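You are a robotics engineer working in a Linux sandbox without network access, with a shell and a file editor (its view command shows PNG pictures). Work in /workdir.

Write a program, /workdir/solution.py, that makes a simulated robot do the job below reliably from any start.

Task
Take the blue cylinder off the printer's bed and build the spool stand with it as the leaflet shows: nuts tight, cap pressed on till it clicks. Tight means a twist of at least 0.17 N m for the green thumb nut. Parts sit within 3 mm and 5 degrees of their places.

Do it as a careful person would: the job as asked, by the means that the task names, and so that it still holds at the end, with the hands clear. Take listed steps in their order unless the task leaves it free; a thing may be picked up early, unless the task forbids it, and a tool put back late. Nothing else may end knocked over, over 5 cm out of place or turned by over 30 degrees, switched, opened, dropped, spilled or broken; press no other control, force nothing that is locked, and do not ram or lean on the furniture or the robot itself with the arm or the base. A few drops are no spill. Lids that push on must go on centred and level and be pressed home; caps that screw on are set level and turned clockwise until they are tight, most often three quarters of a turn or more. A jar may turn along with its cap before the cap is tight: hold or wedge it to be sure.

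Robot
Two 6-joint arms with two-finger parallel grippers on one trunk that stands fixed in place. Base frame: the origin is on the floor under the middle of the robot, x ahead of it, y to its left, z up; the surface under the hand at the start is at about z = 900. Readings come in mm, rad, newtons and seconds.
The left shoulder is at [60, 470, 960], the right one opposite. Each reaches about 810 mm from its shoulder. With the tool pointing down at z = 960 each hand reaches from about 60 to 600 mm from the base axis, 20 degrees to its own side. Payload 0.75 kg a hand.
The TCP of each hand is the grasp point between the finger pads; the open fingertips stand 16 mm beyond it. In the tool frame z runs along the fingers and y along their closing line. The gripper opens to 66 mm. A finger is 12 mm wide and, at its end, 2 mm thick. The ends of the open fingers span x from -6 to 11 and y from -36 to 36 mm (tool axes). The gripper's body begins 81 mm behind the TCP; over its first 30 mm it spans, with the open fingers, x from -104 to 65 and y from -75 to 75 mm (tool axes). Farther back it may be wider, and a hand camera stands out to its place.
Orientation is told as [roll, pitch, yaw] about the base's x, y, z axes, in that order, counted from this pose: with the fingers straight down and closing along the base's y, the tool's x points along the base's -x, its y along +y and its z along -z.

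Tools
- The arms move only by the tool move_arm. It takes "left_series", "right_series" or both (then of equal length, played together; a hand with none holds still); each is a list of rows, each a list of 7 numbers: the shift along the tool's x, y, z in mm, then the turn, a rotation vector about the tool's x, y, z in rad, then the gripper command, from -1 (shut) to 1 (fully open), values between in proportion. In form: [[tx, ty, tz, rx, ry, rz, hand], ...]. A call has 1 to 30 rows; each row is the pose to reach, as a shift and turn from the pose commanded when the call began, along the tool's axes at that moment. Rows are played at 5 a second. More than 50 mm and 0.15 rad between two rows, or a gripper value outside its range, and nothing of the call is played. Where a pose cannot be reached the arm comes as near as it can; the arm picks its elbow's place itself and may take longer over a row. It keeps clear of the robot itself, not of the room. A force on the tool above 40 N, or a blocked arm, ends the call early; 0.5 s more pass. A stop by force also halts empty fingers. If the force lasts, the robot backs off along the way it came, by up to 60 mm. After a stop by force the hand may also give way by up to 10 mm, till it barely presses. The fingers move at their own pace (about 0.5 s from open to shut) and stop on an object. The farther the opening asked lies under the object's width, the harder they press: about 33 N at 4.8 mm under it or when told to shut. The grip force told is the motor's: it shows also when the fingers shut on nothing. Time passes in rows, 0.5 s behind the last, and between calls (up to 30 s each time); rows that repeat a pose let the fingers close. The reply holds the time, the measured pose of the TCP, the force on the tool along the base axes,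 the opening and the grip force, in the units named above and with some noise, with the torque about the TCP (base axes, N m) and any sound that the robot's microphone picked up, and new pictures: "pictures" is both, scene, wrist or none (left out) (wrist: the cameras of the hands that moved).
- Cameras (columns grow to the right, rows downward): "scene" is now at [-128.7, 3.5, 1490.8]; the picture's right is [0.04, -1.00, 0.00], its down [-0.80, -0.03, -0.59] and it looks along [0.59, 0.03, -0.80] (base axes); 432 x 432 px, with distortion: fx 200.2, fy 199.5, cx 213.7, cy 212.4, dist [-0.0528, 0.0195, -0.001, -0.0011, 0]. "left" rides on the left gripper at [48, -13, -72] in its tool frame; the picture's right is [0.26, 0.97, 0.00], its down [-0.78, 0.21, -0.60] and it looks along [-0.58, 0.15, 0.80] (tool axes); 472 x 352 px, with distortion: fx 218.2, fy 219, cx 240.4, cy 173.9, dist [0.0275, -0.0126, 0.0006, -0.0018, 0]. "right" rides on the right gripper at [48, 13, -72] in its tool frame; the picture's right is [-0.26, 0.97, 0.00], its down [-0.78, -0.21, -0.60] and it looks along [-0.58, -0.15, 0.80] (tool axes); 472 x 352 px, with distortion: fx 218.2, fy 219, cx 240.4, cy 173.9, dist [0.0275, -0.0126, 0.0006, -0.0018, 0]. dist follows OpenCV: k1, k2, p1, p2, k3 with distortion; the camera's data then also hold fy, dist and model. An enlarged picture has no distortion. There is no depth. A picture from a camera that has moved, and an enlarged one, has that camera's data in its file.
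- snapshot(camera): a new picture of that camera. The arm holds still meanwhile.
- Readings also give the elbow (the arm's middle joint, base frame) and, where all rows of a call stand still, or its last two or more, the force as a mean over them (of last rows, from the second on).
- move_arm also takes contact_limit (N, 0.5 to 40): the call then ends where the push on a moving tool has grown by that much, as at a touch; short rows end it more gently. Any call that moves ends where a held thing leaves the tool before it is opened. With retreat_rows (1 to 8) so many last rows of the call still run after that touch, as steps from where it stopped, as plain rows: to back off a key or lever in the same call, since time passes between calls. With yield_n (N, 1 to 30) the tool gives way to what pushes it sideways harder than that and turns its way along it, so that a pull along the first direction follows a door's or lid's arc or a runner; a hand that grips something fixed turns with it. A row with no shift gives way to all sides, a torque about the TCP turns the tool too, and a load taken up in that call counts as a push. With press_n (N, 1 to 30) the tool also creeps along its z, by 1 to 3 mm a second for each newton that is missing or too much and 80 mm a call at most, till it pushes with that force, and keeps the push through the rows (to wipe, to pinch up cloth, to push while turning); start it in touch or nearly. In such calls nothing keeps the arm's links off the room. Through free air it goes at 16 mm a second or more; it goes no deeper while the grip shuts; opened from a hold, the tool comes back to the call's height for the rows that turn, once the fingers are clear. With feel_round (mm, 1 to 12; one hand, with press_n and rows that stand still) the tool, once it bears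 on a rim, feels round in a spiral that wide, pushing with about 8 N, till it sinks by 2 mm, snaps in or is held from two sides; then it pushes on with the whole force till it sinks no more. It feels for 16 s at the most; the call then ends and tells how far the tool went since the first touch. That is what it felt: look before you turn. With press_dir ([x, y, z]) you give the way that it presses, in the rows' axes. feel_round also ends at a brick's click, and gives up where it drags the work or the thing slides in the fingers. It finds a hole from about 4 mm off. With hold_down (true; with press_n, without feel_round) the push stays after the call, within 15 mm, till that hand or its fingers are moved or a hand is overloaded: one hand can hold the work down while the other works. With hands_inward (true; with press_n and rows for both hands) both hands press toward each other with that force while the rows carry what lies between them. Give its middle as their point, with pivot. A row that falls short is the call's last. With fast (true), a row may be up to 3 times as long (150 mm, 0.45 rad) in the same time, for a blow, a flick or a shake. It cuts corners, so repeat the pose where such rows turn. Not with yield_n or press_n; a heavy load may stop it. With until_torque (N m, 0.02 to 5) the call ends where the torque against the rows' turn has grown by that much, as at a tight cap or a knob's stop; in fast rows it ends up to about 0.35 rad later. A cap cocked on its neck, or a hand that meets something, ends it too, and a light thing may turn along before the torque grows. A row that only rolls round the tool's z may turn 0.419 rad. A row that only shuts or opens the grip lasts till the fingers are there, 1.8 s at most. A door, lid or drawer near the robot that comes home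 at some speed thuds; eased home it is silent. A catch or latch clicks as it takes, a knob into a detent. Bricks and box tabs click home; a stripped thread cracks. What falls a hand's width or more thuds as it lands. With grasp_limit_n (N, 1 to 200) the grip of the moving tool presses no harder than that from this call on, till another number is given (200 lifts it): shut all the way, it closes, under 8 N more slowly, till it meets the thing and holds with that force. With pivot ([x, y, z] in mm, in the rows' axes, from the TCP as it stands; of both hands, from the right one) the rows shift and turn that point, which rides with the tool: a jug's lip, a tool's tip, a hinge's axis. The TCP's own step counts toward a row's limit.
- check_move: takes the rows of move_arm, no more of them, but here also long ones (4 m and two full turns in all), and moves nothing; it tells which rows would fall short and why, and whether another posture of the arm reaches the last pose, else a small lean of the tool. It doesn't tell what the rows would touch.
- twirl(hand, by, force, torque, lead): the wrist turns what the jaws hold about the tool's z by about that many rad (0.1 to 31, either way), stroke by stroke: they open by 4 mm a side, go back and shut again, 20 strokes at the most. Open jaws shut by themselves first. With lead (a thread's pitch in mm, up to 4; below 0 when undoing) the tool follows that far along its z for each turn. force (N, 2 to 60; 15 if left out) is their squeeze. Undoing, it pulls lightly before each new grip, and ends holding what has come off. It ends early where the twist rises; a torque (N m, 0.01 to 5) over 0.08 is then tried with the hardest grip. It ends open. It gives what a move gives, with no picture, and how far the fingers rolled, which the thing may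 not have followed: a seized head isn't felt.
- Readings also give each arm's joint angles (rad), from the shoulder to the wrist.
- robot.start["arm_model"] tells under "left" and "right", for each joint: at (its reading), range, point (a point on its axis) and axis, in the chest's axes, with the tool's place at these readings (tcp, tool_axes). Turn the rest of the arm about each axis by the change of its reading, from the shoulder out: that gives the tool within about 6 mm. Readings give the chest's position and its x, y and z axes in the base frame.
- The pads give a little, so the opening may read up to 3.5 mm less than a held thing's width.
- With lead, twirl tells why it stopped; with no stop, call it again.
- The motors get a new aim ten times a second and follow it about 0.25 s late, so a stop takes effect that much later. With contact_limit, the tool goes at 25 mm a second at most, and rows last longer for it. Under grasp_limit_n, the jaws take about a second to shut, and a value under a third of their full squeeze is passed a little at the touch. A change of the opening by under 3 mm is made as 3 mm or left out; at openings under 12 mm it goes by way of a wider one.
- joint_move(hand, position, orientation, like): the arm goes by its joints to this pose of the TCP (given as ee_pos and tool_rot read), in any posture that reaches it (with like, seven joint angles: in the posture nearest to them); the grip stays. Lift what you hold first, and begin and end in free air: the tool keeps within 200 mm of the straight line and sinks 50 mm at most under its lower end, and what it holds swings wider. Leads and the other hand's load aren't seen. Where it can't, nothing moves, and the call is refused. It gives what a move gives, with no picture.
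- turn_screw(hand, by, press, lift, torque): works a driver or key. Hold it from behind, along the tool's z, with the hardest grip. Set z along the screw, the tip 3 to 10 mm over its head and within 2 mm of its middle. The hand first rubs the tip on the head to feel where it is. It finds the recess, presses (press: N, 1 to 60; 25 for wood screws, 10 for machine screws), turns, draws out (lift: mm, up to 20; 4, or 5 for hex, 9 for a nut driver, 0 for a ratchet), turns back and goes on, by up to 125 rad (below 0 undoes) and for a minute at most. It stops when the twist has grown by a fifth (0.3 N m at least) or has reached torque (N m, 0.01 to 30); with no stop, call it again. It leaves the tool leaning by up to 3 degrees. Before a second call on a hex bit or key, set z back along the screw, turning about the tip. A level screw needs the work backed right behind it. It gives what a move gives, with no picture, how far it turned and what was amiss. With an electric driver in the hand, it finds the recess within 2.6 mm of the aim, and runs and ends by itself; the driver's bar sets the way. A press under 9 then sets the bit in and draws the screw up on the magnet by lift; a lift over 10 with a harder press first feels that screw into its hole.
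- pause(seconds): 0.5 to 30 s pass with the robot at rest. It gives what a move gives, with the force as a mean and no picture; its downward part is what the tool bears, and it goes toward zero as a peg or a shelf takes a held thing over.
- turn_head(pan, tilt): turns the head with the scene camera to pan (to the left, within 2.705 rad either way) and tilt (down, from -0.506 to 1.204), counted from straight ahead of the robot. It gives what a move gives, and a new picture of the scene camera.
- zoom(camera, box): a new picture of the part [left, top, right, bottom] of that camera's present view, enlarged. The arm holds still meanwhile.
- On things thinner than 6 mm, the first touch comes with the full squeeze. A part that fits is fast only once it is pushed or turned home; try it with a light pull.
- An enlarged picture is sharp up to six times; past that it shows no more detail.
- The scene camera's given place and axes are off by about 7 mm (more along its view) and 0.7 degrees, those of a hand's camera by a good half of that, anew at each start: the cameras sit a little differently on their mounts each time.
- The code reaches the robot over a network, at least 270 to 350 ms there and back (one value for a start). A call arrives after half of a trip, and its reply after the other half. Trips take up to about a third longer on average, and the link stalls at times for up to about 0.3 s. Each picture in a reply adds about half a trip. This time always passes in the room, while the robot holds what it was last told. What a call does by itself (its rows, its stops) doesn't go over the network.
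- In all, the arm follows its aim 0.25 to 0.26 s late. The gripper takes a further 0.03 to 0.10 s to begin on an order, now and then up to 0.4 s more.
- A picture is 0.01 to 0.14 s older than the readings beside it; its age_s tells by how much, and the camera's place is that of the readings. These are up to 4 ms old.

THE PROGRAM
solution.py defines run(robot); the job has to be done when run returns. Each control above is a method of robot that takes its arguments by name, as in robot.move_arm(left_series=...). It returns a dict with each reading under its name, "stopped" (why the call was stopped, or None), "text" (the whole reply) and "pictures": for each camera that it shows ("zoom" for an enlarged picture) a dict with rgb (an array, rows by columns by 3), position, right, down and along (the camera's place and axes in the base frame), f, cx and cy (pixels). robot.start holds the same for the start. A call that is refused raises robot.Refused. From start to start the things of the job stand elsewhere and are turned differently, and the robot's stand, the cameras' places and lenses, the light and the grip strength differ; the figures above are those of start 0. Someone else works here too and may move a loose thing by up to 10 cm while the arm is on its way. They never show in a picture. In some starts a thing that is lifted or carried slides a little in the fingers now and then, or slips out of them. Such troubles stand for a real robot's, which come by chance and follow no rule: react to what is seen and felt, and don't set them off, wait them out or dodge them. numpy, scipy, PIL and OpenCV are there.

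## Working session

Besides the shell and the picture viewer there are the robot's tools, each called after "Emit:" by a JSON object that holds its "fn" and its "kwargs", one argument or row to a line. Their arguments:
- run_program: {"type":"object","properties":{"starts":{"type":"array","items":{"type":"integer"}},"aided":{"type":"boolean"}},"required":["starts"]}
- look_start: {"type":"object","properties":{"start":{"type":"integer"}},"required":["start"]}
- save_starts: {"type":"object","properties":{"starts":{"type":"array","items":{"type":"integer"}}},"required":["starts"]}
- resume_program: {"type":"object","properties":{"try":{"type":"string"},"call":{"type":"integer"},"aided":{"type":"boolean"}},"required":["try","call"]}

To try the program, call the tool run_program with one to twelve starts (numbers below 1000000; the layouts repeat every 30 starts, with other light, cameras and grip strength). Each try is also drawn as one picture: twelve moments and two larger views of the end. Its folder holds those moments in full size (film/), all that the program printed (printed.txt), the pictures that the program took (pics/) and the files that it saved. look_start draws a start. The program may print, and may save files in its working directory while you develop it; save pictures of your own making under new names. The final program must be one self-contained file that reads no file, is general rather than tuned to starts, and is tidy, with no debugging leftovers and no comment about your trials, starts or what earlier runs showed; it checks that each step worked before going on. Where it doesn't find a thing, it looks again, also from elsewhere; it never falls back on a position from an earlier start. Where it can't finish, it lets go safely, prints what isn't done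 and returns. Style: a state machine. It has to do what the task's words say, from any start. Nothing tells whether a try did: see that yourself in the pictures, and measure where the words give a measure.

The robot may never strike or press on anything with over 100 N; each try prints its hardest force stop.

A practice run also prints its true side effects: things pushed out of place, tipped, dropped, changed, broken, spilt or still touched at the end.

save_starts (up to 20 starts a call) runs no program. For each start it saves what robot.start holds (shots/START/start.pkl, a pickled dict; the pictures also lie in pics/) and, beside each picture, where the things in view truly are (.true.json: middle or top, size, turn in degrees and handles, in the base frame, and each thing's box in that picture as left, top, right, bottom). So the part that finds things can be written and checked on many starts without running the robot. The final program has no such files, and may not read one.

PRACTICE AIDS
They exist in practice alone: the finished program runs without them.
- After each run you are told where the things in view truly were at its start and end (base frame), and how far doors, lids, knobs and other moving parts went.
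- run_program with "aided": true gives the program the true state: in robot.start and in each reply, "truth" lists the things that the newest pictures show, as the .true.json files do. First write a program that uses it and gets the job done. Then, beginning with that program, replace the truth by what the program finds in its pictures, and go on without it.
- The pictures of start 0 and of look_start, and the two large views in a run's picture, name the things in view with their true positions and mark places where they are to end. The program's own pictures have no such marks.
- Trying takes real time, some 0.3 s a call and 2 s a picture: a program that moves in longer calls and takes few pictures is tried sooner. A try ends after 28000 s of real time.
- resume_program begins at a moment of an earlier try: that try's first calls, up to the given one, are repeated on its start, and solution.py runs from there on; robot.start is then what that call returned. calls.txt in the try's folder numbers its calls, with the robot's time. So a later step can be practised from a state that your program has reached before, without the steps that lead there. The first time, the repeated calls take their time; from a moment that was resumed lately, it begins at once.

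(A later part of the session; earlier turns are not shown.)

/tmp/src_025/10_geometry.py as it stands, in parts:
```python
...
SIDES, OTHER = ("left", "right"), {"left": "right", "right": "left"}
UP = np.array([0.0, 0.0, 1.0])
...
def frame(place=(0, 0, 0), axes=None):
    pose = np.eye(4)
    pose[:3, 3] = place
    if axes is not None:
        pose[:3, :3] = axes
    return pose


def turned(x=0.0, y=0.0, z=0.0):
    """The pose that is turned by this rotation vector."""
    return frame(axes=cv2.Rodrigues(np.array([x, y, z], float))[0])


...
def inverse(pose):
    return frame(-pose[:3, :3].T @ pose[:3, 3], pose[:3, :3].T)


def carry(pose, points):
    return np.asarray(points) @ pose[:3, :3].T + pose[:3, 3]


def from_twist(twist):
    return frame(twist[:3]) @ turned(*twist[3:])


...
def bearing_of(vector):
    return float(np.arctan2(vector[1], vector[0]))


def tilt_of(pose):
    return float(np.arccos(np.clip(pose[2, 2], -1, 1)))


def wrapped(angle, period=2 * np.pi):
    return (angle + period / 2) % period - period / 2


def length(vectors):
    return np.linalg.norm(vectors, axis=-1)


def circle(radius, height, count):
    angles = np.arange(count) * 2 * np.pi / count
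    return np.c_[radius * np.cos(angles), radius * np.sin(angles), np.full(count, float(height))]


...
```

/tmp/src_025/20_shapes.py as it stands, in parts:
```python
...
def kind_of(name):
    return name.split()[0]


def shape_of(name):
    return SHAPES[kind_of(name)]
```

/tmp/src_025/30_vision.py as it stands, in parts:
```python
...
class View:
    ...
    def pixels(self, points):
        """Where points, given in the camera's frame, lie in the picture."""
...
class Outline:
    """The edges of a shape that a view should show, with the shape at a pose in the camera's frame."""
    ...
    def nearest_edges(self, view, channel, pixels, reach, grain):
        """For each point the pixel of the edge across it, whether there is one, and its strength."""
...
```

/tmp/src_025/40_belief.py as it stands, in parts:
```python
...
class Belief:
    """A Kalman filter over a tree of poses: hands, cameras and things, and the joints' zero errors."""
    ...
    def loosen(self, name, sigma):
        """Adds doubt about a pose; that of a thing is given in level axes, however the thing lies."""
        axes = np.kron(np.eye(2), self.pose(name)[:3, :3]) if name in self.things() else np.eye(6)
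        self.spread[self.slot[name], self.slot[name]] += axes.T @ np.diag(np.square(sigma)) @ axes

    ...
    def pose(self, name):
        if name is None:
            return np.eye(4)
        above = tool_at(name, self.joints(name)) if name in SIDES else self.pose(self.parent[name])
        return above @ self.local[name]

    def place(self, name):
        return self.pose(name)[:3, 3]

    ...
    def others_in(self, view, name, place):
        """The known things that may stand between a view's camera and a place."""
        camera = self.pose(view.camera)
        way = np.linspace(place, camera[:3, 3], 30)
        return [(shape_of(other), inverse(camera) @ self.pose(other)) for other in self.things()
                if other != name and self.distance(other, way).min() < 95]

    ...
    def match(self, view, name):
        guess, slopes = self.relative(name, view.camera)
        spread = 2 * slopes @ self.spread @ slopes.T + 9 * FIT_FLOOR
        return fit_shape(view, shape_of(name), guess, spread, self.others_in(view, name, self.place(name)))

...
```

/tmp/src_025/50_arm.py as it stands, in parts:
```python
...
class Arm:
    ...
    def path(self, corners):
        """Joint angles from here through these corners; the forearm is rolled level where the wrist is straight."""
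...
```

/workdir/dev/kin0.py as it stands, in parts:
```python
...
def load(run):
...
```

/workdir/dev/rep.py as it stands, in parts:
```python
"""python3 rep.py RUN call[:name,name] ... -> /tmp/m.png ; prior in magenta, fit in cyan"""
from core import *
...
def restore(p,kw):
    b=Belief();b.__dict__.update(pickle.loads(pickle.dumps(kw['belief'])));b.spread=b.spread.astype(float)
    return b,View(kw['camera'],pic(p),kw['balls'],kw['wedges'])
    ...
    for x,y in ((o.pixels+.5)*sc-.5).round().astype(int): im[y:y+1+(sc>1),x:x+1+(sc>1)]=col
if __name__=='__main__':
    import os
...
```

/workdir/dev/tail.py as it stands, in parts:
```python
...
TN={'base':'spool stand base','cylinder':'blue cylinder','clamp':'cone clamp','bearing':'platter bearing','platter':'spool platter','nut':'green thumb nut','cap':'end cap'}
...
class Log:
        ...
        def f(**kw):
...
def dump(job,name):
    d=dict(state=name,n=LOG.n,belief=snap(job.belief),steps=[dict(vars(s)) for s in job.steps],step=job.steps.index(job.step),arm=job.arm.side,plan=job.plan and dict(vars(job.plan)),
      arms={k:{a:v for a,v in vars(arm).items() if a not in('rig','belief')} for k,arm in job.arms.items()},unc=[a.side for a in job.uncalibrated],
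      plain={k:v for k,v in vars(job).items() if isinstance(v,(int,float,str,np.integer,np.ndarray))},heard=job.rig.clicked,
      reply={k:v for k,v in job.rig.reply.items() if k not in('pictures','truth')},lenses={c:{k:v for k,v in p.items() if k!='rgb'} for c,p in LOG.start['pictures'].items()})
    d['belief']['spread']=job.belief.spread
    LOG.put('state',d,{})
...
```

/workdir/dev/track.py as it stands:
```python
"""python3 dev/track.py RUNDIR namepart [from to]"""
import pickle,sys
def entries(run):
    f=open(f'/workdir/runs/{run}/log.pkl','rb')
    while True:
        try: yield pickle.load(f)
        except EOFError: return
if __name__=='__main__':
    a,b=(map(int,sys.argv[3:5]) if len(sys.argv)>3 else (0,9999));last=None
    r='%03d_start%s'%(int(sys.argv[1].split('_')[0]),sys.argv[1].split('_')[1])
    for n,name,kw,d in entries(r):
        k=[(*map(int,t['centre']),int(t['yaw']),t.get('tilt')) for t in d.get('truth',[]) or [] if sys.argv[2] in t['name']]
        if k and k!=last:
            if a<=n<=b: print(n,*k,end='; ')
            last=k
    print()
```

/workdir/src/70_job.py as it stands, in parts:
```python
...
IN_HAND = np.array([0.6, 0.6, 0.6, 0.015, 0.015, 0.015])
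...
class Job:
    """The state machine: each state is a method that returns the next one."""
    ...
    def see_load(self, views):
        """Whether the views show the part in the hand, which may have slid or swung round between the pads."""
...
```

```bash
cd /workdir && sed -n 1,143p src/20_shapes.py; cat src/65_scout.py; cat dev/core.py | head -40; cat dev/tail.py
```

```text
# ---------------------------------------------------------------- shapes
# Each solid gives its outline as seen from an eye: points, tangents, outward normals and the
# sign of the step in the picture's channel on the way out (0: either).

class Lathe:
    """A turned solid; its profile (radius, height) runs outwards, upwards and back inwards."""

    def __init__(self, profile, x=0.0, step=-1, skip=()):
        self.profile, self.origin = np.array(profile, float), np.array([x, 0.0, 0.0])
        self.step, self.skip = step, skip
        self.runs = np.roll(self.profile, -1, 0) - self.profile
        self.normals = self.runs[:, ::-1] * (1, -1) / length(self.runs)[:, None]
        cells = np.round((self.profile + (0, 1)) * 5).astype(np.int32)
        self.section = cv2.fillPoly(np.zeros(cells.max(0)[::-1] + 2, np.uint8), [cells], 1)

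    def holds(self, points):
        rows = np.clip((points[..., 2] + 1.1) * 5, 0, self.section.shape[0] - 1)
        radius = np.hypot(points[..., 0] - self.origin[0], points[..., 1])
        columns = np.minimum((radius + 0.1) * 5, self.section.shape[1] - 1)
        return self.section[rows.astype(int), columns.astype(int)] > 0

    def outline(self, eye):
        eye = eye - self.origin
        for i, (radius, height) in enumerate(self.profile):
            before, after, run = self.normals[i - 1], self.normals[i], self.runs[i]
            if radius > 0 and i not in self.skip and before[0] * after[1] > before[1] * after[0]:
                out = circle(1, 0, int(20 + 2.2 * radius))
                points = out * radius + UP * height
                faces = [((eye - points) * (out * n[0] + UP * n[1])).sum(1) > 0 for n in (before, after)]
                points, out = points[faces[0] != faces[1]], out[faces[0] != faces[1]]
                mean = (before + after) / length(before + after)
                yield points + self.origin, np.cross(UP, out), out * mean[0] + UP * mean[1], self.step
            if radius > 0 and after[0] > 0.1:
                cosine = (radius - (eye[2] - height) * after[1] / after[0]) / max(length(eye[:2]), 1e-6)
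                count = max(1, int(length(run) / (1.2 if radius < 13 else 2.5)))
                shares = (np.arange(count)[:, None] + 0.5) / count
                for sign in (-1, 1) if abs(cosine) < 1 else ():
                    out = turned(z=bearing_of(eye) + sign * np.arccos(cosine))[:3, 0]
                    along = out * run[0] + UP * run[1]
                    yield (self.origin + out * radius + UP * height + shares * along, along / length(along),
                           out * after[0] + UP * after[1], self.step)


class Block:
    """A box; with no step it only hides what lies behind it."""

    def __init__(self, low, high, step=-1, pose=np.eye(4)):
        self.ends, self.step, self.pose = np.array([low, high], float), step, pose

    def holds(self, points):
        points = carry(inverse(self.pose), points)
        return ((points > self.ends[0]) & (points < self.ends[1])).all(-1)

    def distance(self, points):
        beyond = abs(carry(inverse(self.pose), points) - self.ends.mean(0)) - (self.ends[1] - self.ends[0]) / 2
        return length(np.maximum(beyond, 0)) + np.minimum(beyond.max(-1), 0)

    def skin(self):
        return carry(self.pose, list(itertools.product(*self.ends.T)))

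    def outline(self, eye):
        axes = self.pose[:3, :3].T
        for a, i, j in itertools.product(range(3), (0, 1), (0, 1)) if self.step is not None else ():
            b, c = (a + 1) % 3, (a + 2) % 3
            along = np.arange(self.ends[0, a] + 2, self.ends[1, a] - 1.5, 3.5)
            points = np.zeros((len(along), 3))
            points[:, a], points[:, b], points[:, c] = along, self.ends[i, b], self.ends[j, c]
            points = carry(self.pose, points)
            one, other = axes[b] * (2 * i - 1), axes[c] * (2 * j - 1)
            rim = ((eye - points) @ one > 0) != ((eye - points) @ other > 0)
            yield points[rim], axes[a], (one + other) / np.sqrt(2), self.step


class Rim:
    """A circle on a flat face, across which the shade changes."""

    def __init__(self, radius, height, step, pose=np.eye(4)):
        count = int(20 + 2 * radius)
        self.points = carry(pose, circle(radius, height, count))
        self.out, self.axis, self.step = circle(1, 0, count) @ pose[:3, :3].T, pose[:3, 2], step

    def holds(self, points):
        return np.zeros(points.shape[:-1], bool)

    def outline(self, eye):
        sight = eye - self.points
        seen = sight @ self.axis > 0.12 * length(sight)
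        yield self.points[seen], np.cross(self.axis, self.out[seen]), self.out[seen], self.step


class Drum:
    """A plain cylinder to keep clear of."""

    def __init__(self, radius, low, high, x=0.0):
        self.radius, self.low, self.high, self.x = radius, low, high, x

    def distance(self, points):
        out = np.hypot(points[..., 0] - self.x, points[..., 1]) - self.radius
        over = np.maximum(points[..., 2] - self.high, self.low - points[..., 2])
        return np.hypot(np.maximum(out, 0), np.maximum(over, 0)) + np.minimum(np.maximum(out, over), 0)

    def skin(self):
        heights = np.linspace(self.low, self.high, 2 + int((self.high - self.low) / 25))
        return np.vstack([circle(self.radius, z, int(6 + self.radius / 3)) for z in heights]) + (self.x, 0, 0)


@dataclass
class Shape:
    """A kind of thing: how it looks, what room it takes, how it is spotted and at which tilts it can lie."""
    channel: str
    solids: list
    bulk: list
    marks: tuple = ()
    heading_marks: tuple = ()
    tilts: tuple = ()

    def __post_init__(self):
        self.skin = np.vstack([solid.skin() for solid in self.bulk])
        self.middle = self.skin.mean(0)
        self.round = not any(isinstance(solid, Block) for solid in self.solids)

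    @property
    def rims(self):
        return np.vstack([circle(*corner, 24) + solid.origin for solid in self.solids if isinstance(solid, Lathe)
                          for corner in solid.profile])

    def lying(self, tilt):
        """The pose in which it rests tipped about its x axis, with its middle over the origin."""
        tipped = turned(x=tilt) @ frame(-self.middle)
        return raised(tipped, -carry(tipped, self.rims)[:, 2].min())


def ring_marks(*pairs):
    """Pairs of circles (radius, height); the channel is stronger on the first than on the second."""
    return tuple(np.vstack([circle(*pair[k], 16) for pair in pairs]) for k in (0, 1))


STUD_X, STUD_TOP, PLATE_TOP, RING_TOP = 62.0, 63.0, 14.0, 19.0
POST_HEIGHT, CYLINDER_HEIGHT, CAP_HEIGHT, BED_HEIGHT = 32.0, 136.0, 21.0, 93.0
RIB_COUNT, ON_SIDE = 24, np.pi / 2
RIB = 2 * np.pi / RIB_COUNT
PLATE_EDGE = np.array([(x, y * 55, 8) for x in range(-75, 76, 25) for y in (-1, 1)]
                      + [(x * 90, y, 8) for x in (-1, 1) for y in range(-40, 41, 20)], float)
# ---------------------------------------------------------------- finding things

@dataclass
class Area:
    """A region on a level, and the discs (x, y, z, radius) that pictures of it have to take in."""
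    region: tuple
    level: float
    tiles: tuple

    @property
    def quarters(self):
        return sorted(((x + i * radius / 2.5, y + j * radius / 2.5, z, radius * 0.62)
                       for x, y, z, radius in self.tiles for i in (-1, 1) for j in (-1, 1)), key=lambda tile: tile[1])


BENCH = Area(((200, -580), (700, 480)), TABLE_Z, ((430, 280, 920, 215), (430, -50, 900, 215), (430, -380, 900, 215)))
GANTRY = Area(((600, -600), (850, -50)), TABLE_Z, ((700, -350, 1280, 330),))
BED = Area(((620, -600), (920, -50)), TABLE_Z + BED_HEIGHT, ((750, -320, 1060, 250),))
CORNER = Area(((220, 150), (450, 650)), TABLE_Z, (BENCH.tiles[0], (330, 450, 980, 215)))
AREAS = {"leaflet": [CORNER], "printer": [GANTRY], "cylinder": [BED, BENCH]}
NUDGED = np.array([2, 2, 0.05, 0.001, 0.001, 0.03])
SHOVED = np.array([40, 40, 0.05, 0.001, 0.001, 0.15])


class Scout:
    """Finds things: first in wide pictures from the head, then in closer ones, then from the hands."""

    def __init__(self, rig):
        self.rig, self.belief = rig, rig.belief

    def tile(self, camera, tile):
        return self.rig.view(camera, circle(tile[3], 0, 8) + tile[:3])

    def clear_view(self):
        for arm in self.rig.arms.values():
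            arm.rest()

    def approach(self, arm, place, swerve, lean, distance):
        """Whether an arm could bring its open hand to face a place."""
        pose = Room(self.rig, arm.side).vantage(place, swerve, lean, distance)
        if pose is not None:
            arm.grip = FULL_OPENING
            arm.move(arm.solve(pose))
        return pose is not None

    def glance(self, names):
        """Looks for things that stand as they were laid out."""
        views = {}
        for name in names:
            area = AREAS.get(name, [BENCH])[0]
            views.update({tile: self.tile(SCENE, tile) for tile in area.tiles if tile not in views})
            self.belief.discover([views[tile] for tile in area.tiles], name, area.region, area.level)

    def ever_closer(self, areas):
        """Areas with views of them: the whole from the head, then the quarters, then those from either hand."""
        for area in areas:
            yield area, [self.tile(SCENE, tile) for tile in area.tiles]
        for area in areas:
            yield area, [self.tile(SCENE, tile) for tile in area.quarters]
        for sign, area, tile in ((sign, area, tile) for sign in (1, -1) for area in areas for tile in area.quarters):
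            arm, other = (self.rig.arms[side] for side in (SIDES if sign * tile[1] > 0 else SIDES[::-1]))
            other.rest()
            if self.approach(arm, tile[:3], 0, 0.5 if tile[2] < 1000 else 1.2, 200):
                yield area, [self.tile(arm.camera, tile)]

    def find(self, name):
        self.clear_view()
        return any(self.spot(name, views, area.region, area.level)
                   for area, views in self.ever_closer(AREAS.get(name, [BENCH])))

    def spot(self, name, views, region, level):
        """Looks for a thing in these views; a part may lie in any way, which a close look then has to confirm."""
        views, astray = list(filter(None, views)), kind_of(name) in GRIPS
        if not self.belief.discover(views, name, region, level, astray):
            return False
        middle = carry(self.belief.pose(name), shape_of(name).middle)[:2]
        return not astray or self.belief.discover(self.rig.views(sorted({view.camera for view in views}), [name], 25),
                                                  name, (middle - 45, middle + 45), level, astray)

    def find_nearby(self, name, cameras):
        """Looks for a thing that has been pushed away from where it stood."""
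        place = self.belief.place(name)
        views = list(filter(None, (self.tile(camera, (*place, 170)) for camera in cameras)))
        if name in self.belief.parent.values():
            self.belief.loosen(name, SHOVED)
            if not self.belief.see(views, "cylinder"):
                return False
            camera = self.belief.pose(views[0].camera)
            self.belief.put(name, None, best_heading(views[0], camera, shape_of(name), self.belief.pose(name)), RESTING)
            return self.belief.see(views, name)
        level = BED.level if in_printer(raised(frame(place), 10)) else BENCH.level
        return self.spot(name, views, (place[:2] - 125, place[:2] + 125), level)

    def bare_spots(self, radius):
        """Places on the bench with nothing within a radius, those first that both arms reach best."""
        view, to_camera = self.tile(SCENE, (400, 0, TABLE_Z, 290)), inverse(self.belief.pose(SCENE))
        spots = np.array([(x, y, TABLE_Z) for x in range(300, 521, 20) for y in range(-240, 241, 20)])
        disc = np.vstack([circle(ring, 0, int(ring)) for ring in np.arange(radius, 5, -9)])
        pixels = view.pixels(carry(to_camera, spots[:, None] + disc))
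        shades = sample(view.channels["grey"], pixels)
        spots = spots[(view.shows(pixels) & (abs(shades / np.median(shades) - 1) < 0.25)).all(1)]
        chosen = []
        for spot in sorted(spots, key=lambda spot: max(length(spot - SHOULDER[side]) for side in SIDES)):
            if all(length(spot - other) > 70 for other in chosen) \
                    and all(self.belief.distance(name, spot) > radius for name in self.belief.things()):
                chosen.append(spot)
        return chosen


import glob,pickle,json,sys,time,os
for _f in sorted(glob.glob('/workdir/src/*.py')): exec(compile(open(_f).read(),_f,'exec'))
from kin0 import load,pic
from mont import mont
np.set_printoptions(precision=1,suppress=True,linewidth=200)
TN={'base':'spool stand base','cylinder':'blue cylinder','clamp':'cone clamp','bearing':'platter bearing','platter':'spool platter','nut':'green thumb nut','cap':'end cap','leaflet':'spool stand leaflet','printer':'open glue pot'}
def given(p): return frame(p['position'],Rotation.from_matrix(np.array([p['right'],p['down'],p['along']]).T).as_matrix())
def draw(b,v,names=None,sc=2):
    im=cv2.resize(v.rgb[...,::-1],None,fx=sc,fy=sc,interpolation=cv2.INTER_CUBIC)
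    for n in names or b.things():
        o=Outline(v,shape_of(n),b.relative(n,v.camera)[0],b.others_in(v,n,b.place(n)))
        for x,y in ((o.pixels+.5)*sc-.5).astype(int): im[y:y+2,x:x+2]=(255,255,0)
    return im


# ======== DEV TAIL
import pickle, traceback, time, sys
np.set_printoptions(precision=1, suppress=True, linewidth=220)
TN={'base':'spool stand base','cylinder':'blue cylinder','clamp':'cone clamp','bearing':'platter bearing','platter':'spool platter','nut':'green thumb nut','cap':'end cap'}
MID={'base':31.5,'cylinder':68,'clamp':25,'bearing':6,'platter':26,'nut':7.5,'cap':10.5}
TRACE=open('trace.txt','w')
class Log:
    def __init__(s,robot):
        s.r=robot;s.start=robot.start;s.Refused=robot.Refused;s.f=open('log.pkl','wb');s.n=0;s.truth=[];s.t=0;s.put('start',{},robot.start)
    def put(s,name,kw,r):
        d={k:v for k,v in r.items() if k!='pictures'}
        d['pictures']={c:{k:v for k,v in p.items() if k!='rgb'} for c,p in r.get('pictures',{}).items()}
        pickle.dump((s.n,name,kw,d),s.f);s.f.flush()
        if r.get('truth'): s.truth=r['truth']
        s.t=r.get('time_s',s.t)
    def __getattr__(s,name):
        def f(**kw):
            s.n+=1
            r=getattr(s.r,name)(**kw);s.put(name,kw,r)
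            if name!='zoom':
                extra=[l for l in r['text'].split('\n') if l and not l.startswith(('left_','right_','time_s','chest','head pan','truth'))]
                extra=[l for l in extra if not l.startswith('stops so far') and 'mean over' not in l and 'joints allow a turn' not in l]
                extra=[l.replace('; the commanded pose is now the measured one','') for l in extra]
                if extra: T('   TEXT',' | '.join(extra)[:300])
            return r
        return f
def T(*a):
    print(f'{LOG.n:4d} {LOG.t:6.1f}',*a,file=TRACE);TRACE.flush()
def truth_of(name):
    b=JOB.belief
    if kind_of(name) not in TN or name not in b.local: return ''
    c=carry(b.pose(name),(0,0,MID[kind_of(name)]))
    ts=[t for t in LOG.truth if t['name']==TN[kind_of(name)]]
    if not ts: return ''
    t=min(ts,key=lambda t:length(c-t['centre']))
    return f" e{c-t['centre']} tilt{np.degrees(tilt_of(b.pose(name))):.0f}/{t.get('tilt')}"
def wrap(cls,name,after):
    old=getattr(cls,name)
    def new(self,*a,**k):
        r=old(self,*a,**k);after(self,r,*a,**k);return r
    new.__name__=name
    setattr(cls,name,new)
def snap(b): return dict(parent=dict(b.parent),local=dict(b.local),slot=dict(b.slot),spread=b.spread.astype(np.float32),read=dict(b.read),zero={k:v.copy() for k,v in b.zero.items()})
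wrap(Belief,'accept',lambda s,r,view,name,fit:T(f"  see {view.camera[:1]} {name} {'ok' if r else 'NO'} q{fit.quality:.2f} s{fit.share:.2f} c{fit.contrast:.0f}"+truth_of(name)))
wrap(Rig,'view',lambda s,r,*a,**k:r and LOG.put('view',dict(camera=r.camera,balls=r.balls,wedges=r.wedges,belief=snap(s.belief)),{}))
def _fol(s,r,path,*a,**k):
    g=tool_at(s.side,path[-1]);p=tool_at(s.side,s.joints)
    T(f"  go {s.side[0]} {g[:3,3]} miss{p[:3,3]-g[:3,3]} dq{((s.joints-path[-1])*1000).round().astype(int)} F{s.reading('ft_force').round().astype(int)} Tz{s.reading('wrist_torque')[2]} o{s.opening}")
    LOG.put('cmd',dict(side=s.side,command=s.command,read=s.belief.read[s.side],goal=path[-1]-s.belief.zero[s.side],free=k.get('push') is None),{})
wrap(Arm,'follow',_fol)
wrap(Arm,'open_to',lambda s,r,o:T(f"  grip {s.side[0]} {o} -> {s.opening} {s.reading('gripper_force')}"))
def dump(job,name):
    d=dict(state=name,n=LOG.n,belief=snap(job.belief),steps=[dict(vars(s)) for s in job.steps],step=job.steps.index(job.step),arm=job.arm.side,plan=job.plan and dict(vars(job.plan)),
      arms={k:{a:v for a,v in vars(arm).items() if a not in('rig','belief')} for k,arm in job.arms.items()},unc=[a.side for a in job.uncalibrated],
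      plain={k:v for k,v in vars(job).items() if isinstance(v,(int,float,str,np.integer,np.ndarray))},heard=job.rig.clicked,
      reply={k:v for k,v in job.rig.reply.items() if k not in('pictures','truth')},lenses={c:{k:v for k,v in p.items() if k!='rgb'} for c,p in LOG.start['pictures'].items()})
    d['belief']['spread']=job.belief.spread
    LOG.put('state',d,{})
def _state(name):
    old=getattr(Job,name)
    def new(self,*a):
        t=self.plan;dump(self,name)
        T('STATE',name,self.step.words,f"{t.side} {t.part} cost{t.cost:.1f} lean{np.pi-tilt_of(t.grip):.2f} h{t.grip[2,3]:.0f} hd{t.heading} sw{t.sweep:.2f}" if name in('take','spin','inspect') else '',f'real{time.time()-T0:.0f}')
        try: return old(self,*a)
        except Setback as e:
            T('SETBACK',e);print(f'[{LOG.n}]',end=' ');raise
    new.__name__=name
    setattr(Job,name,new)
for _n in 'survey choose search calibrate take bring fit check steady spin tighten press inspect set_aside recover finish right'.split():
    if hasattr(Job,_n): _state(_n)
def nuts(): return [(t['centre'][2],t['yaw']) for t in LOG.truth if 'stand base' in t['name'] or 'nut' in t['name'] and length(t['centre']-JOB.belief.place(JOB.step.part))<30]
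wrap(Job,'see_nut',lambda s,r:T(f'  gap {r[0]:.2f} {np.degrees(r[1]):.1f}',nuts()))
wrap(Job,'see_cap',lambda s,r:T(f'  capgap {r:.2f} tilt {tilt_of(s.belief.pose("cap")):.3f} clicked {s.rig.clicked}',[(t['centre'][2],t.get('tilt')) for t in LOG.truth if t['name']=='end cap']))
wrap(Job,'twist',lambda s,r:T(f'  twist {r:.2f}'))
wrap(Job,'lower',lambda s,r:T(f'  lowered {r:.1f} of {s.step.lands}'))
BLOB=None;T0=time.time()
def run(robot):
    global LOG,JOB
    LOG=Log(robot);t0=time.process_time()
    try:
        if BLOB:
            import base64,zlib
            d=pickle.loads(zlib.decompress(base64.b64decode(BLOB)));LOG.n=d['n']
            LOG.start=dict(d['reply'],pictures={k:dict(p,rgb=np.zeros((432,432,3) if k=='scene' else (352,472,3),np.uint8)) for k,p in d['lenses'].items()})
            JOB=j=Job(LOG);vars(j.belief).update(d['belief']);vars(j).update(d['plain']);j.rig.clicked=bool(d['heard'])
            for s,v in zip(j.steps,d['steps']): vars(s).update({k:v[k] for k in('part','placed','done')})
            for k,v in d['arms'].items(): vars(j.arms[k]).update(v)
            j.step,j.arm,j.plan,j.uncalibrated=j.steps[d['step']],j.arms[d['arm']],d['plan'] and Plan(**d['plan']),[j.arms[k] for k in d['unc']]
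            j.survey=getattr(j,d['state'])
        else: JOB=Job(LOG)
        JOB.run()
    except Exception:
        print(traceback.format_exc()[-700:]);T(traceback.format_exc())
    T('zero',{k:(v*1000).round() for k,v in JOB.belief.zero.items()})
    print('calls',LOG.n,'cpu',round(time.process_time()-t0),'real',round(time.time()-T0))
```

```bash
cd /workdir && cat dev/slides.py | head -40; grep -h "STATE take clamp" runs/02[2345]_start*/trace.txt | awk '{print $12}' | sort | uniq -c; cd dev; python3 slides.py 2>&1 | tail -40
```

```text
import sys,glob,os,numpy as np
from scipy.spatial.transform import Rotation as R
from track import entries
TN={'cylinder':'blue cylinder','clamp':'cone clamp','bearing':'platter bearing','platter':'spool platter','nut':'green thumb nut','cap':'end cap'}
for r in sorted(sum((glob.glob(f'/workdir/runs/{a}_start*') for a in sys.argv[1:]),[])):
    r=os.path.basename(r);out=[];last=None
    for n,name,kw,d in entries(r):
        if name=='state': state=kw['state'];kind=kw['steps'][kw['step']]['kind']
        if name!='move_arm' or state not in('take','bring','fit'): continue
        side='left' if 'left_series' in kw else 'right'
        if d.get('stopped') and 'left the tool' in d['stopped']: out.append(f'OUT:{kind}@{state}{n}');last=None;continue
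        if kw[side+'_series'][-1][6]>-.99 or d[side+'_opening']<10: last=None;continue
        p=np.array(d[side+'_ee_pos']);M=R.from_euler('xyz',d[side+'_tool_rot']).as_matrix()@np.diag([-1,1,-1])
        ts=[t for t in d['truth'] if t['name']==TN[kind]]
        if not ts: continue
        t=min(ts,key=lambda t:np.linalg.norm(p-t['centre']));loc=M.T@(t['centre']-p)
        if last is not None and np.linalg.norm(loc-last)>(4 if state!='bring' else 9): out.append(f'{kind}@{state}{n}:{(loc-last).round().astype(int)}')
        last=loc
    print(r[1:],*out)
      1 lean0.60
     49 lean0.65
      3 lean0.78
      4 lean0.90
      3 lean1.00
```

```bash
cd /workdir/dev; python3 slides.py 019 022 023 024 025 2>&1 | tail -60; grep -h "clamp\|cylinder" ../runs/022_start11/trace.txt | awk '$1>=60 && $1<=110' | cut -c1-110 | head -70
```

```text
19_start0 platter@bring288:[ 9 -3 -7]
19_start1 clamp@bring69:[ -3   6 -14]
19_start12 cylinder@fit47:[ 1  0 -5] clamp@take63:[ 9  4 17] clamp@bring65:[6 4 7]
19_start21
19_start3 cylinder@bring39:[-6 -2 -8] clamp@fit65:[ 1 -4  0] cap@bring361:[18  5  9]
19_start7 clamp@bring61:[ -5   6 -11] cap@bring323:[-9 -7 -3]
22_start11 OUT:clamp@bring64 clamp@take82:[3 6 6] clamp@fit94:[4 2 4]
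22_start15 cylinder@take39:[8 1 3]
22_start16 nut@bring172:[ -7   2 -10]
22_start17 clamp@bring65:[ 17 -21  19] clamp@bring66:[ 3 10  3] cap@bring330:[7 5 5]
22_start18 cylinder@take39:[ 0  1 -5]
22_start19 clamp@bring61:[ -1 -13  15]
22_start2 clamp@bring64:[7 0 7] OUT:platter@bring317
22_start22 clamp@bring64:[13 -9  6] clamp@bring65:[5 8 2]
22_start23
22_start24 platter@bring328:[-6 -5 -6] cap@bring352:[ -8  -8 -10]
22_start4
22_start6 OUT:platter@bring341
23_start0
23_start1 clamp@bring78:[ -3   7 -12] OUT:bearing@take202
23_start20
23_start25 nut@bring154:[8 1 5]
23_start26 clamp@take67:[ 9 -3 17] clamp@bring69:[ 0 -8 11]
23_start27 clamp@bring63:[-11   1 -12] clamp@fit68:[1 4 1]
23_start28 cylinder@bring41:[  2 -11  -3] OUT:platter@take291
23_start29 clamp@take63:[ 3 -2  2] clamp@bring65:[  8  20 -16] OUT:bearing@take192 OUT:platter@bring278 cap@bring346:[-4 -2 -8]
23_start3 clamp@fit106:[ 0 -4  0] nut@bring236:[ 14 -17  14] nut@bring344:[ 0 10 -5]
23_start5 nut@bring191:[  4 -21  16]
23_start7 clamp@bring113:[ -5   8 -10]
23_start8
24_start17 clamp@bring64:[ 16 -14  18] clamp@bring65:[4 9 2] cap@bring349:[6 5 5]
24_start31 clamp@bring62:[ -2  11 -11]
24_start33 clamp@bring62:[ 1  7 -7] cap@bring386:[17  4 11]
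24_start35
24_start37 clamp@bring62:[ -7   8 -10] cap@bring350:[-9 -6 -4]
24_start38
24_start39 cylinder@take38:[10  2  2]
24_start40
24_start42 clamp@bring63:[5 4 7]
24_start43 clamp@bring62:[ -4  15 -18]
24_start44 clamp@bring62:[7 1 7]
24_start50 clamp@take62:[14 -8 12]
25_start17 cylinder@take39:[ 4  3 17] cylinder@bring41:[  4 -12   5] clamp@bring65:[ 15 -14  17] clamp@bring66:[4 9 3] cap@bring374:[8 5 6]
25_start33 cylinder@bring41:[-6 -3 -8] clamp@bring62:[ 2  7 -6] clamp@fit66:[ 1 -4  0] cap@bring356:[16  6 10]
25_start36
25_start37 clamp@bring100:[-5  5 -8] cap@bring399:[-9 -6 -4]
25_start41 cylinder@take38:[8 0 2] clamp@bring63:[ 6 -7 11] OUT:platter@take311
25_start42
25_start50
25_start51
25_start54 platter@bring316:[-7 -5 -6]
25_start55
25_start57 clamp@bring63:[-10   0 -12] platter@bring354:[-7 -5 -6]
25_start72 clamp@fit79:[4 6 7] clamp@bring122:[12  5 14] clamp@bring162:[11  6 13] clamp@fit173:[-2 -1 -4] clamp@take195:[ 0 -6  4] clamp@fit206:[ 4 -4  4]
  63  132.3   see r clamp ok q0.77 s0.28 c28 e[-0.  -3.5 -0.5] tilt1/0
  63  132.3 STATE bring clamp on the studs  real259
  64  135.7 STATE recover clamp on the studs  real265
  70  149.9 STATE choose clamp on the studs  real284
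  70  149.9 STATE search clamp on the studs  real284
  73  149.9   see s clamp ok q0.88 s0.73 c34 e[ 0.7 -3.1 -0.4] tilt48/47
  74  149.9   see s clamp ok q0.83 s0.74 c32 e[ 0.2 -3.3 -0.2] tilt47/47
  74  149.9 STATE choose clamp on the studs  real304
  74  149.9 STATE take clamp on the studs left clamp cost12.2 lean0.60 h33 hd1 sw0.00 real304
  77  167.5   see l clamp ok q0.77 s0.46 c30 e[-0.2 -2.2  0.4] tilt47/47
  79  170.3   see l clamp ok q0.82 s0.44 c29 e[ 0.1 -2.2  0.3] tilt47/47
  83  175.9   see l clamp ok q0.74 s0.16 c35 e[-2.6 -4.6  7.8] tilt49/49
  83  175.9 STATE bring clamp on the studs  real340
  84  182.8 STATE fit clamp on the studs  real355
  86  182.8   see l clamp ok q0.69 s0.17 c39 e[-6.1 -0.5  3.4] tilt0/2
  86  182.8   see s clamp NO q0.85 s0.73 c34 e[-6.1 -0.5  3.4] tilt0/2
  86  182.8   see l cylinder ok q0.72 s0.52 c36 e[ 1.7 -3.1  0.3] tilt0/0
  86  182.8   see s cylinder ok q0.71 s0.85 c30 e[ 1.9 -3.1  0.4] tilt0/0
  90  188.3   see l clamp ok q0.66 s0.16 c20 e[-6.1 -0.5  3.5] tilt0/2
  90  188.3   see s clamp NO q0.80 s0.60 c33 e[-6.1 -0.5  3.5] tilt0/2
  90  188.3   see l cylinder NO q0.71 s0.33 c14 e[-2.2 -1.3 -1.6] tilt0/4
  90  188.3   see s cylinder NO q0.43 s0.76 c27 e[-2.2 -1.3 -1.6] tilt0/4
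 103  218.0 STATE check clamp on the studs  real449
 105  218.0   see s cylinder NO q0.49 s0.77 c31 e[-4.  -0.8 -1.8] tilt0/4
 105  218.0   see l cylinder NO q0.34 s0.44 c25 e[-4.  -0.8 -1.8] tilt0/4
 105  218.0   see s clamp NO q0.15 s0.70 c18 e[ -5.   -1.8 -20. ] tilt0/4
 105  218.0   see l clamp NO q0.19 s0.43 c22 e[ -5.   -1.8 -20. ] tilt0/4
 105  218.0   see s clamp ok q0.80 s0.72 c21 e[-1.6 -2.6  2.4] tilt4/4
 105  218.0   see l clamp ok q0.64 s0.42 c22 e[ 0.4 -2.2  0.3] tilt3/4
 105  218.0 STATE recover clamp on the studs  real454
 109  230.8 STATE choose clamp on the studs  real470
 109  230.8 STATE take clamp on the studs left clamp cost7.0 lean0.65 h28 hd1 sw0.00 real470
```

```bash
cd /workdir/dev; cat > mkheld.py <<'EOF'
"""collect groups of views taken while a part is held -> /tmp/held.pkl"""
from rep import *
out=[]
for r in sorted(sum((glob.glob(f'/workdir/runs/{a}_start*') for a in sys.argv[1:]),[])):
    truth={};grp=None;p=None;state=None
    try: L=load(r)
    except Exception as e: print(r,e);continue
    for n,name,kw,d in L:
        if name=='state': state=kw['state']
        if name=='zoom': p=d['pictures']['zoom']
        if name in('move_arm','joint_move'): grp=None
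        if d.get('truth'): truth=d['truth']
        if name=='view':
            held=[m for m,par in kw['belief']['parent'].items() if par in SIDES and 'camera' not in m]
            if not held: continue
            if grp is None: grp=dict(run=os.path.basename(r),n=n,part=held[0],state=state,views=[],truth=truth);out.append(grp)
            grp['views'].append((p,kw))
pickle.dump(out,open('/tmp/held.pkl','wb'));print(len(out))
print([t for t in out[0]['truth'] if 'clamp' in t['name'] or 'cyl' in t['name']])
EOF
python3 mkheld.py 022 023 024 025
```

```text
993
[{'name': 'blue cylinder', 'centre': [603.0, -333.0, 1074.0], 'size': [62.0, 62.0, 136.0], 'yaw': -101.0, 'tilt': 0, 'foot_top_z': [1006.0, 1142.0]}, {'name': 'cone clamp', 'centre': [531.0, -218.0, 925.0], 'size': [143.0, 62.0, 50.0], 'yaw': 166.0, 'tilt': 0, 'foot_top_z': [900.0, 950.0]}]
```

```bash
cd /workdir/dev; python3 - <<'EOF'
import re
s=open('mkheld.py').read()
s=s.replace("if d.get('truth'): truth=d['truth']","if d.get('truth'):\n            names={t['name'] for t in d['truth']};truth=[t for t in truth if t['name'] not in names and 'base' in t['name']]+d['truth']")
s=s.replace("grp['views'].append((p,kw))","grp['views'].append((p,kw));grp['truth']=[t for t in grp['truth'] if t['name'] not in {u['name'] for u in truth}]+truth")
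open('mkheld.py','w').write(s)
EOF
python3 mkheld.py 022 023 024 025 >/dev/null
cat > theld.py <<'EOF'
"""python3 theld.py kind [perturb] : replays see_load on the held views"""
from rep import *
import types,multiprocessing as mp
MID={'base':31.5,'cylinder':68,'clamp':25,'bearing':6,'platter':26,'nut':7.5,'cap':10.5}
G=[g for g in pickle.load(open('/tmp/held.pkl','rb')) if kind_of(g['part']) in sys.argv[1].split(',')]
PERT=eval(sys.argv[2]) if len(sys.argv)>2 else None
def err(b,name,truth):
    def one(name):
        c=carry(b.pose(name),(0,0,MID[kind_of(name)]));ts=[t for t in truth if t['name']==TN[kind_of(name)]]
        if not ts: return np.full(5,np.nan)
        t=min(ts,key=lambda t:length(c-t['centre']))
        return np.r_[c-t['centre'],np.degrees(wrapped(bearing_of(b.pose(name)[:,0])-np.radians(t['yaw']),np.pi)),np.degrees(tilt_of(b.pose(name)))-t.get('tilt',0)]
    e=one(name)-one('base')*(1,1,1,1,0)
    if name!='clamp': e[3]=0
    return e
_acc=Belief.accept;Q=[]
def acc(s,v,n,f):
    r=_acc(s,v,n,f);Q.append(f"{v.camera[0]}{'+' if r else '-'}{f.quality:.2f}");return r
Belief.accept=acc
def work(g):
    vs=[restore(*v) for v in g['views']];b=vs[0][0];part=g['part'];Q.clear()
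    if PERT is not None:
        pivot=frame(UP*6);b.local[part]=pivot@from_twist(np.array(PERT[:6],float))@inverse(pivot)@b.local[part]
        if len(PERT)>6:
            x=min((-62,62),key=lambda x:length(carry(b.local[part],(x,0,23))));b.local[part]=b.local[part]@frame((x,0,0))@turned(z=PERT[6])@frame((-x,0,0))
    e0=err(b,part,g['truth'])
    j=types.SimpleNamespace(belief=b,arm=types.SimpleNamespace(held=part,side=b.parent[part]))
    ok=Job.see_load(j,[v for _,v in vs])
    return g['run'][1:].replace('start',''),g['n'],g['state'],bool(ok),e0,err(b,part,g['truth']),list(Q)
if __name__=='__main__':
    R=mp.Pool(2).map(work,G)
    pickle.dump(R,open('/tmp/theld.pkl','wb'))
    for r in R:
        if not r[3] or length(r[5][:3])>3 or abs(r[5][3:]).max()>2.6: print(*r[:4],r[4],r[5],*r[6][:5])
    E0,E=(np.array([r[k] for r in R if r[2]=='fit']) for k in(4,5))
    q=np.array([float(r[6][0][2:]) for r in R])
    print('n',len(R),'fail',sum(not r[3] for r in R),'first view rejected',sum(r[6][0][1]=='-' for r in R),'q pct',np.percentile(q,[2,10,50,90]).round(2).tolist())
    print('prior med/90',np.nanpercentile(abs(E0),[50,90],axis=0).round(2).tolist(),'\npost',np.nanpercentile(abs(E),[50,90],axis=0).round(2).tolist())
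EOF
time python3 theld.py clamp | tail -32 | cut -c1-150
```

```text
23_20 62 take True [-2.7 -1.8 -1.2  0.6 -1.8] [-1.6 -3.7 -0.2  0.5 -1. ] r+0.63
23_27 62 take True [-1.1 -1.  -0.2  0.7  0. ] [-2.5 -1.8  0.1 -1.5  0.8] l+0.81
23_29 64 take True [-4.1  1.   1.8  3.4 -1.6] [-2.7 -3.  -0.8 -0.6  1.1] r+0.70
23_5 62 take True [-3.  -1.6 -0.3  0.7  0.2] [-2.7 -1.6 -1.1 -0.6  1.7] r+0.79
23_7 93 take True [-5.4 -1.5 -3.5  0.2  0.8] [-2.5 -1.6 -3.2 -0.7  1.5] r+0.80
23_7 112 take True [-4.6 -0.2 -0.4  0.1  0.4] [-4.4 -0.1 -0.5 -0.4  1.6] r+0.85
24_31 61 take True [-4.7 -0.1 -0.7 -0.2  0.2] [-3.4 -0.8 -0.3 -0.7  0.5] r+0.75
24_35 63 take True [-3.2 -2.4  0.1 -0.1  0.1] [-2.5 -2.6 -0.2 -0.3  0.9] r+0.76
24_43 61 take True [-5.2  0.4 -0.1  0.5  0.1] [-5.4 -0.4 -0.5 -0.9  1.8] r+0.81
24_50 63 take False [ -9.9  -0.9  17.    7.8 -13.8] [ -9.9  -0.9  17.    7.8 -13.8] r-0.54 r-0.51 r-0.38 r-0.42 r-0.26
25_57 62 take False [-1.5  0.1 -0.6  0.7 -0.5] [-1.5  0.1 -0.6  0.7 -0.5] l-0.52 l-0.53 l-0.42 l-0.46 l-0.46
25_72 63 fit False [-0.5  0.1 -1.7 -1.1 -0.5] [-0.5  0.1 -1.7 -1.1 -0.5] r-0.58 s-0.00 r-0.60 s-0.00 r-0.32
25_72 66 fit True [-0.1 -1.  -1.3 -1.  -0.8] [ -3.8 -11.2   0.1 -10.4   0.2] r-0.59 s-0.00 r+0.60 s-0.00
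25_72 69 fit True [ -2.8 -11.9   0.4 -10.9  -1.9] [ -2.6 -11.4   0.4 -10.3  -1.8] r+0.63 s-0.06 r-0.53 s+0.90
25_72 72 fit True [ -2.1 -10.8   1.4 -10.   -0.6] [ -1.1 -10.2   0.  -10.    0.1] r+0.61 s-0.00 r-0.51 s+0.87
25_72 83 fit True [ -1.  -16.2   7.1 -15.1  -4.9] [ -2.  -14.3  -2.  -12.5   4.4] r-0.47 s-0.00 r+0.71 s-0.34
25_72 86 fit True [ -1.7 -14.3  -1.8 -12.8  -3.7] [ -1.9 -14.8  -1.5 -13.4  -3.4] r+0.74 s-0.15 r-0.55 s+0.98
25_72 89 fit True [ -2.1 -14.8  -2.4 -12.9  -4.8] [ -2.4 -14.7  -2.4 -13.   -4.8] r+0.65 s-0.97 r-0.52 s+0.95
25_72 100 set_aside True [ -2.6 -14.9  -1.8 -14.2  -4.9] [ 0.1  0.9 -2.5 -1.9 -3. ] s-0.16 s-0.13 s+1.00 s+1.00
25_72 104 set_aside True [ 11.5 -10.7  -0.6 -14.4  -4.7] [ 11.4 -10.6  -1.3 -14.2  -4.4] r+0.64
25_72 124 fit True [-1.1  1.7 -0.4 -0.2 -0.8] [-1.4 -0.8 -2.5 -2.9  1.5] r-0.56 s-0.00 r+0.72 s-0.00
25_72 127 fit True [-1.1 -1.  -3.1 -2.2 -2.9] [-0.9 -1.  -3.2 -2.2 -2.8] r+0.67 s-0.00 r+0.66 s-0.00
25_72 130 fit False [-1.  -0.8 -2.6 -2.  -3.8] [-1.  -0.8 -2.6 -2.  -3.8] r-0.55 s-0.00 r-0.48 s-0.00 r-0.49
25_72 138 fit False [-1.1 -0.  -1.9 -1.2 -2.7] [-1.1 -0.  -1.9 -1.2 -2.7] r-0.59 s-0.00 s-0.00 s-0.00 r-0.50
25_72 164 fit True [-1.3  2.3 -1.1  2.  -0.9] [-1.1  2.6 -0.8  2.6 -0.1] r+0.69 s-0.00 r-0.49 s-0.00
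25_72 168 fit True [-1.2  3.5 -0.1  1.7  0.2] [-1.4  3.7 -0.1  1.8  0.3] r+0.68 s-0.00 r-0.48 s-0.00
25_72 196 take True [-4.8  8.2  2.4  5.6 -1.4] [-2.8  8.   1.8  6.1  0.2] l+0.75
25_72 199 fit True [-2.1  8.1  2.5  6.7 -0.8] [-1.9  8.1  2.5  7.  -0.7] l+0.63 s-0.00 l+0.69 s-0.00
25_72 203 fit True [-2.2  7.9  3.8  6.9 -1. ] [-2.4  8.2  4.   6.9 -0.6] l+0.71 s-0.00 l+0.75 s-0.00
n 185 fail 5 first view rejected 13 q pct [0.51, 0.63, 0.75, 0.83]
prior med/90 [[0.74, 0.63, 0.6, 0.29, 0.67], [2.19, 1.78, 2.41, 4.11, 1.91]] 
post [[0.52, 0.41, 0.76, 0.34, 0.36], [1.24, 1.17, 1.7, 1.99, 0.83]]
real	0m31.277s
user	0m58.509s
sys	0m0.517s
```

```bash
cd /workdir/dev; cat > heldpics.py <<'EOF'
from rep import *
import os
G=[g for g in pickle.load(open('/tmp/held.pkl','rb')) if kind_of(g['part'])==sys.argv[1]]
if len(sys.argv)>3: G=[g for a in sys.argv[3:] for g in G if a==f"{g['run'][1:].replace('start','')}:{g['n']}"]
else: G=G[int(sys.argv[2])::len(G)//18][:18]
ims=[]
for g in G:
    b,v=restore(*g['views'][0]);m=g['part'];b.loosen(m,IN_HAND)
    f=b.match(v,m);o=Outline(v,shape_of(m),f.pose,b.others_in(v,m,b.place(m)))
    if len(o.points)<5: continue
    mid=o.points.mean(0,keepdims=True);grain=np.hypot(.3,.12*v.focal[0]/length(carry(f.pose,mid))[0])
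    e,found,st=o.nearest_edges(v,shape_of(m).channel,o.pixels,np.ceil(4*grain),grain);ok=found&(length(e-o.pixels)<2.6*grain)
    c=(o.pixels.min(0)+o.pixels.max(0))/2;s=300/(np.ptp(o.pixels,axis=0)*(1.5,1)).max()/1.15
    M=np.array([[s,0,110-s*c[0]],[0,s,160-s*c[1]]])
    im=cv2.warpAffine(np.clip(255*(v.rgb[...,::-1]/255.)**.75,0,255).astype(np.uint8),M,(220,320),flags=cv2.INTER_CUBIC)
    if not os.environ.get('BARE'):
        for p,k in zip(o.pixels,ok): cv2.circle(im,tuple((M@np.r_[p,1]).round().astype(int)),1,(0,255,0) if k else (255,0,255),-1)
    cv2.putText(im,f"{g['run'][1:].replace('start','')}:{g['n']} {f.quality:.2f}",(2,14),0,.5,(0,255,255));ims.append(im)
while len(ims)%6: ims.append(ims[0]*0)
cv2.imwrite('/tmp/m.png',np.vstack([np.hstack(ims[i:i+6]) for i in range(0,len(ims),6)]))
EOF
python3 heldpics.py clamp 0
```

```text
(no output)
```

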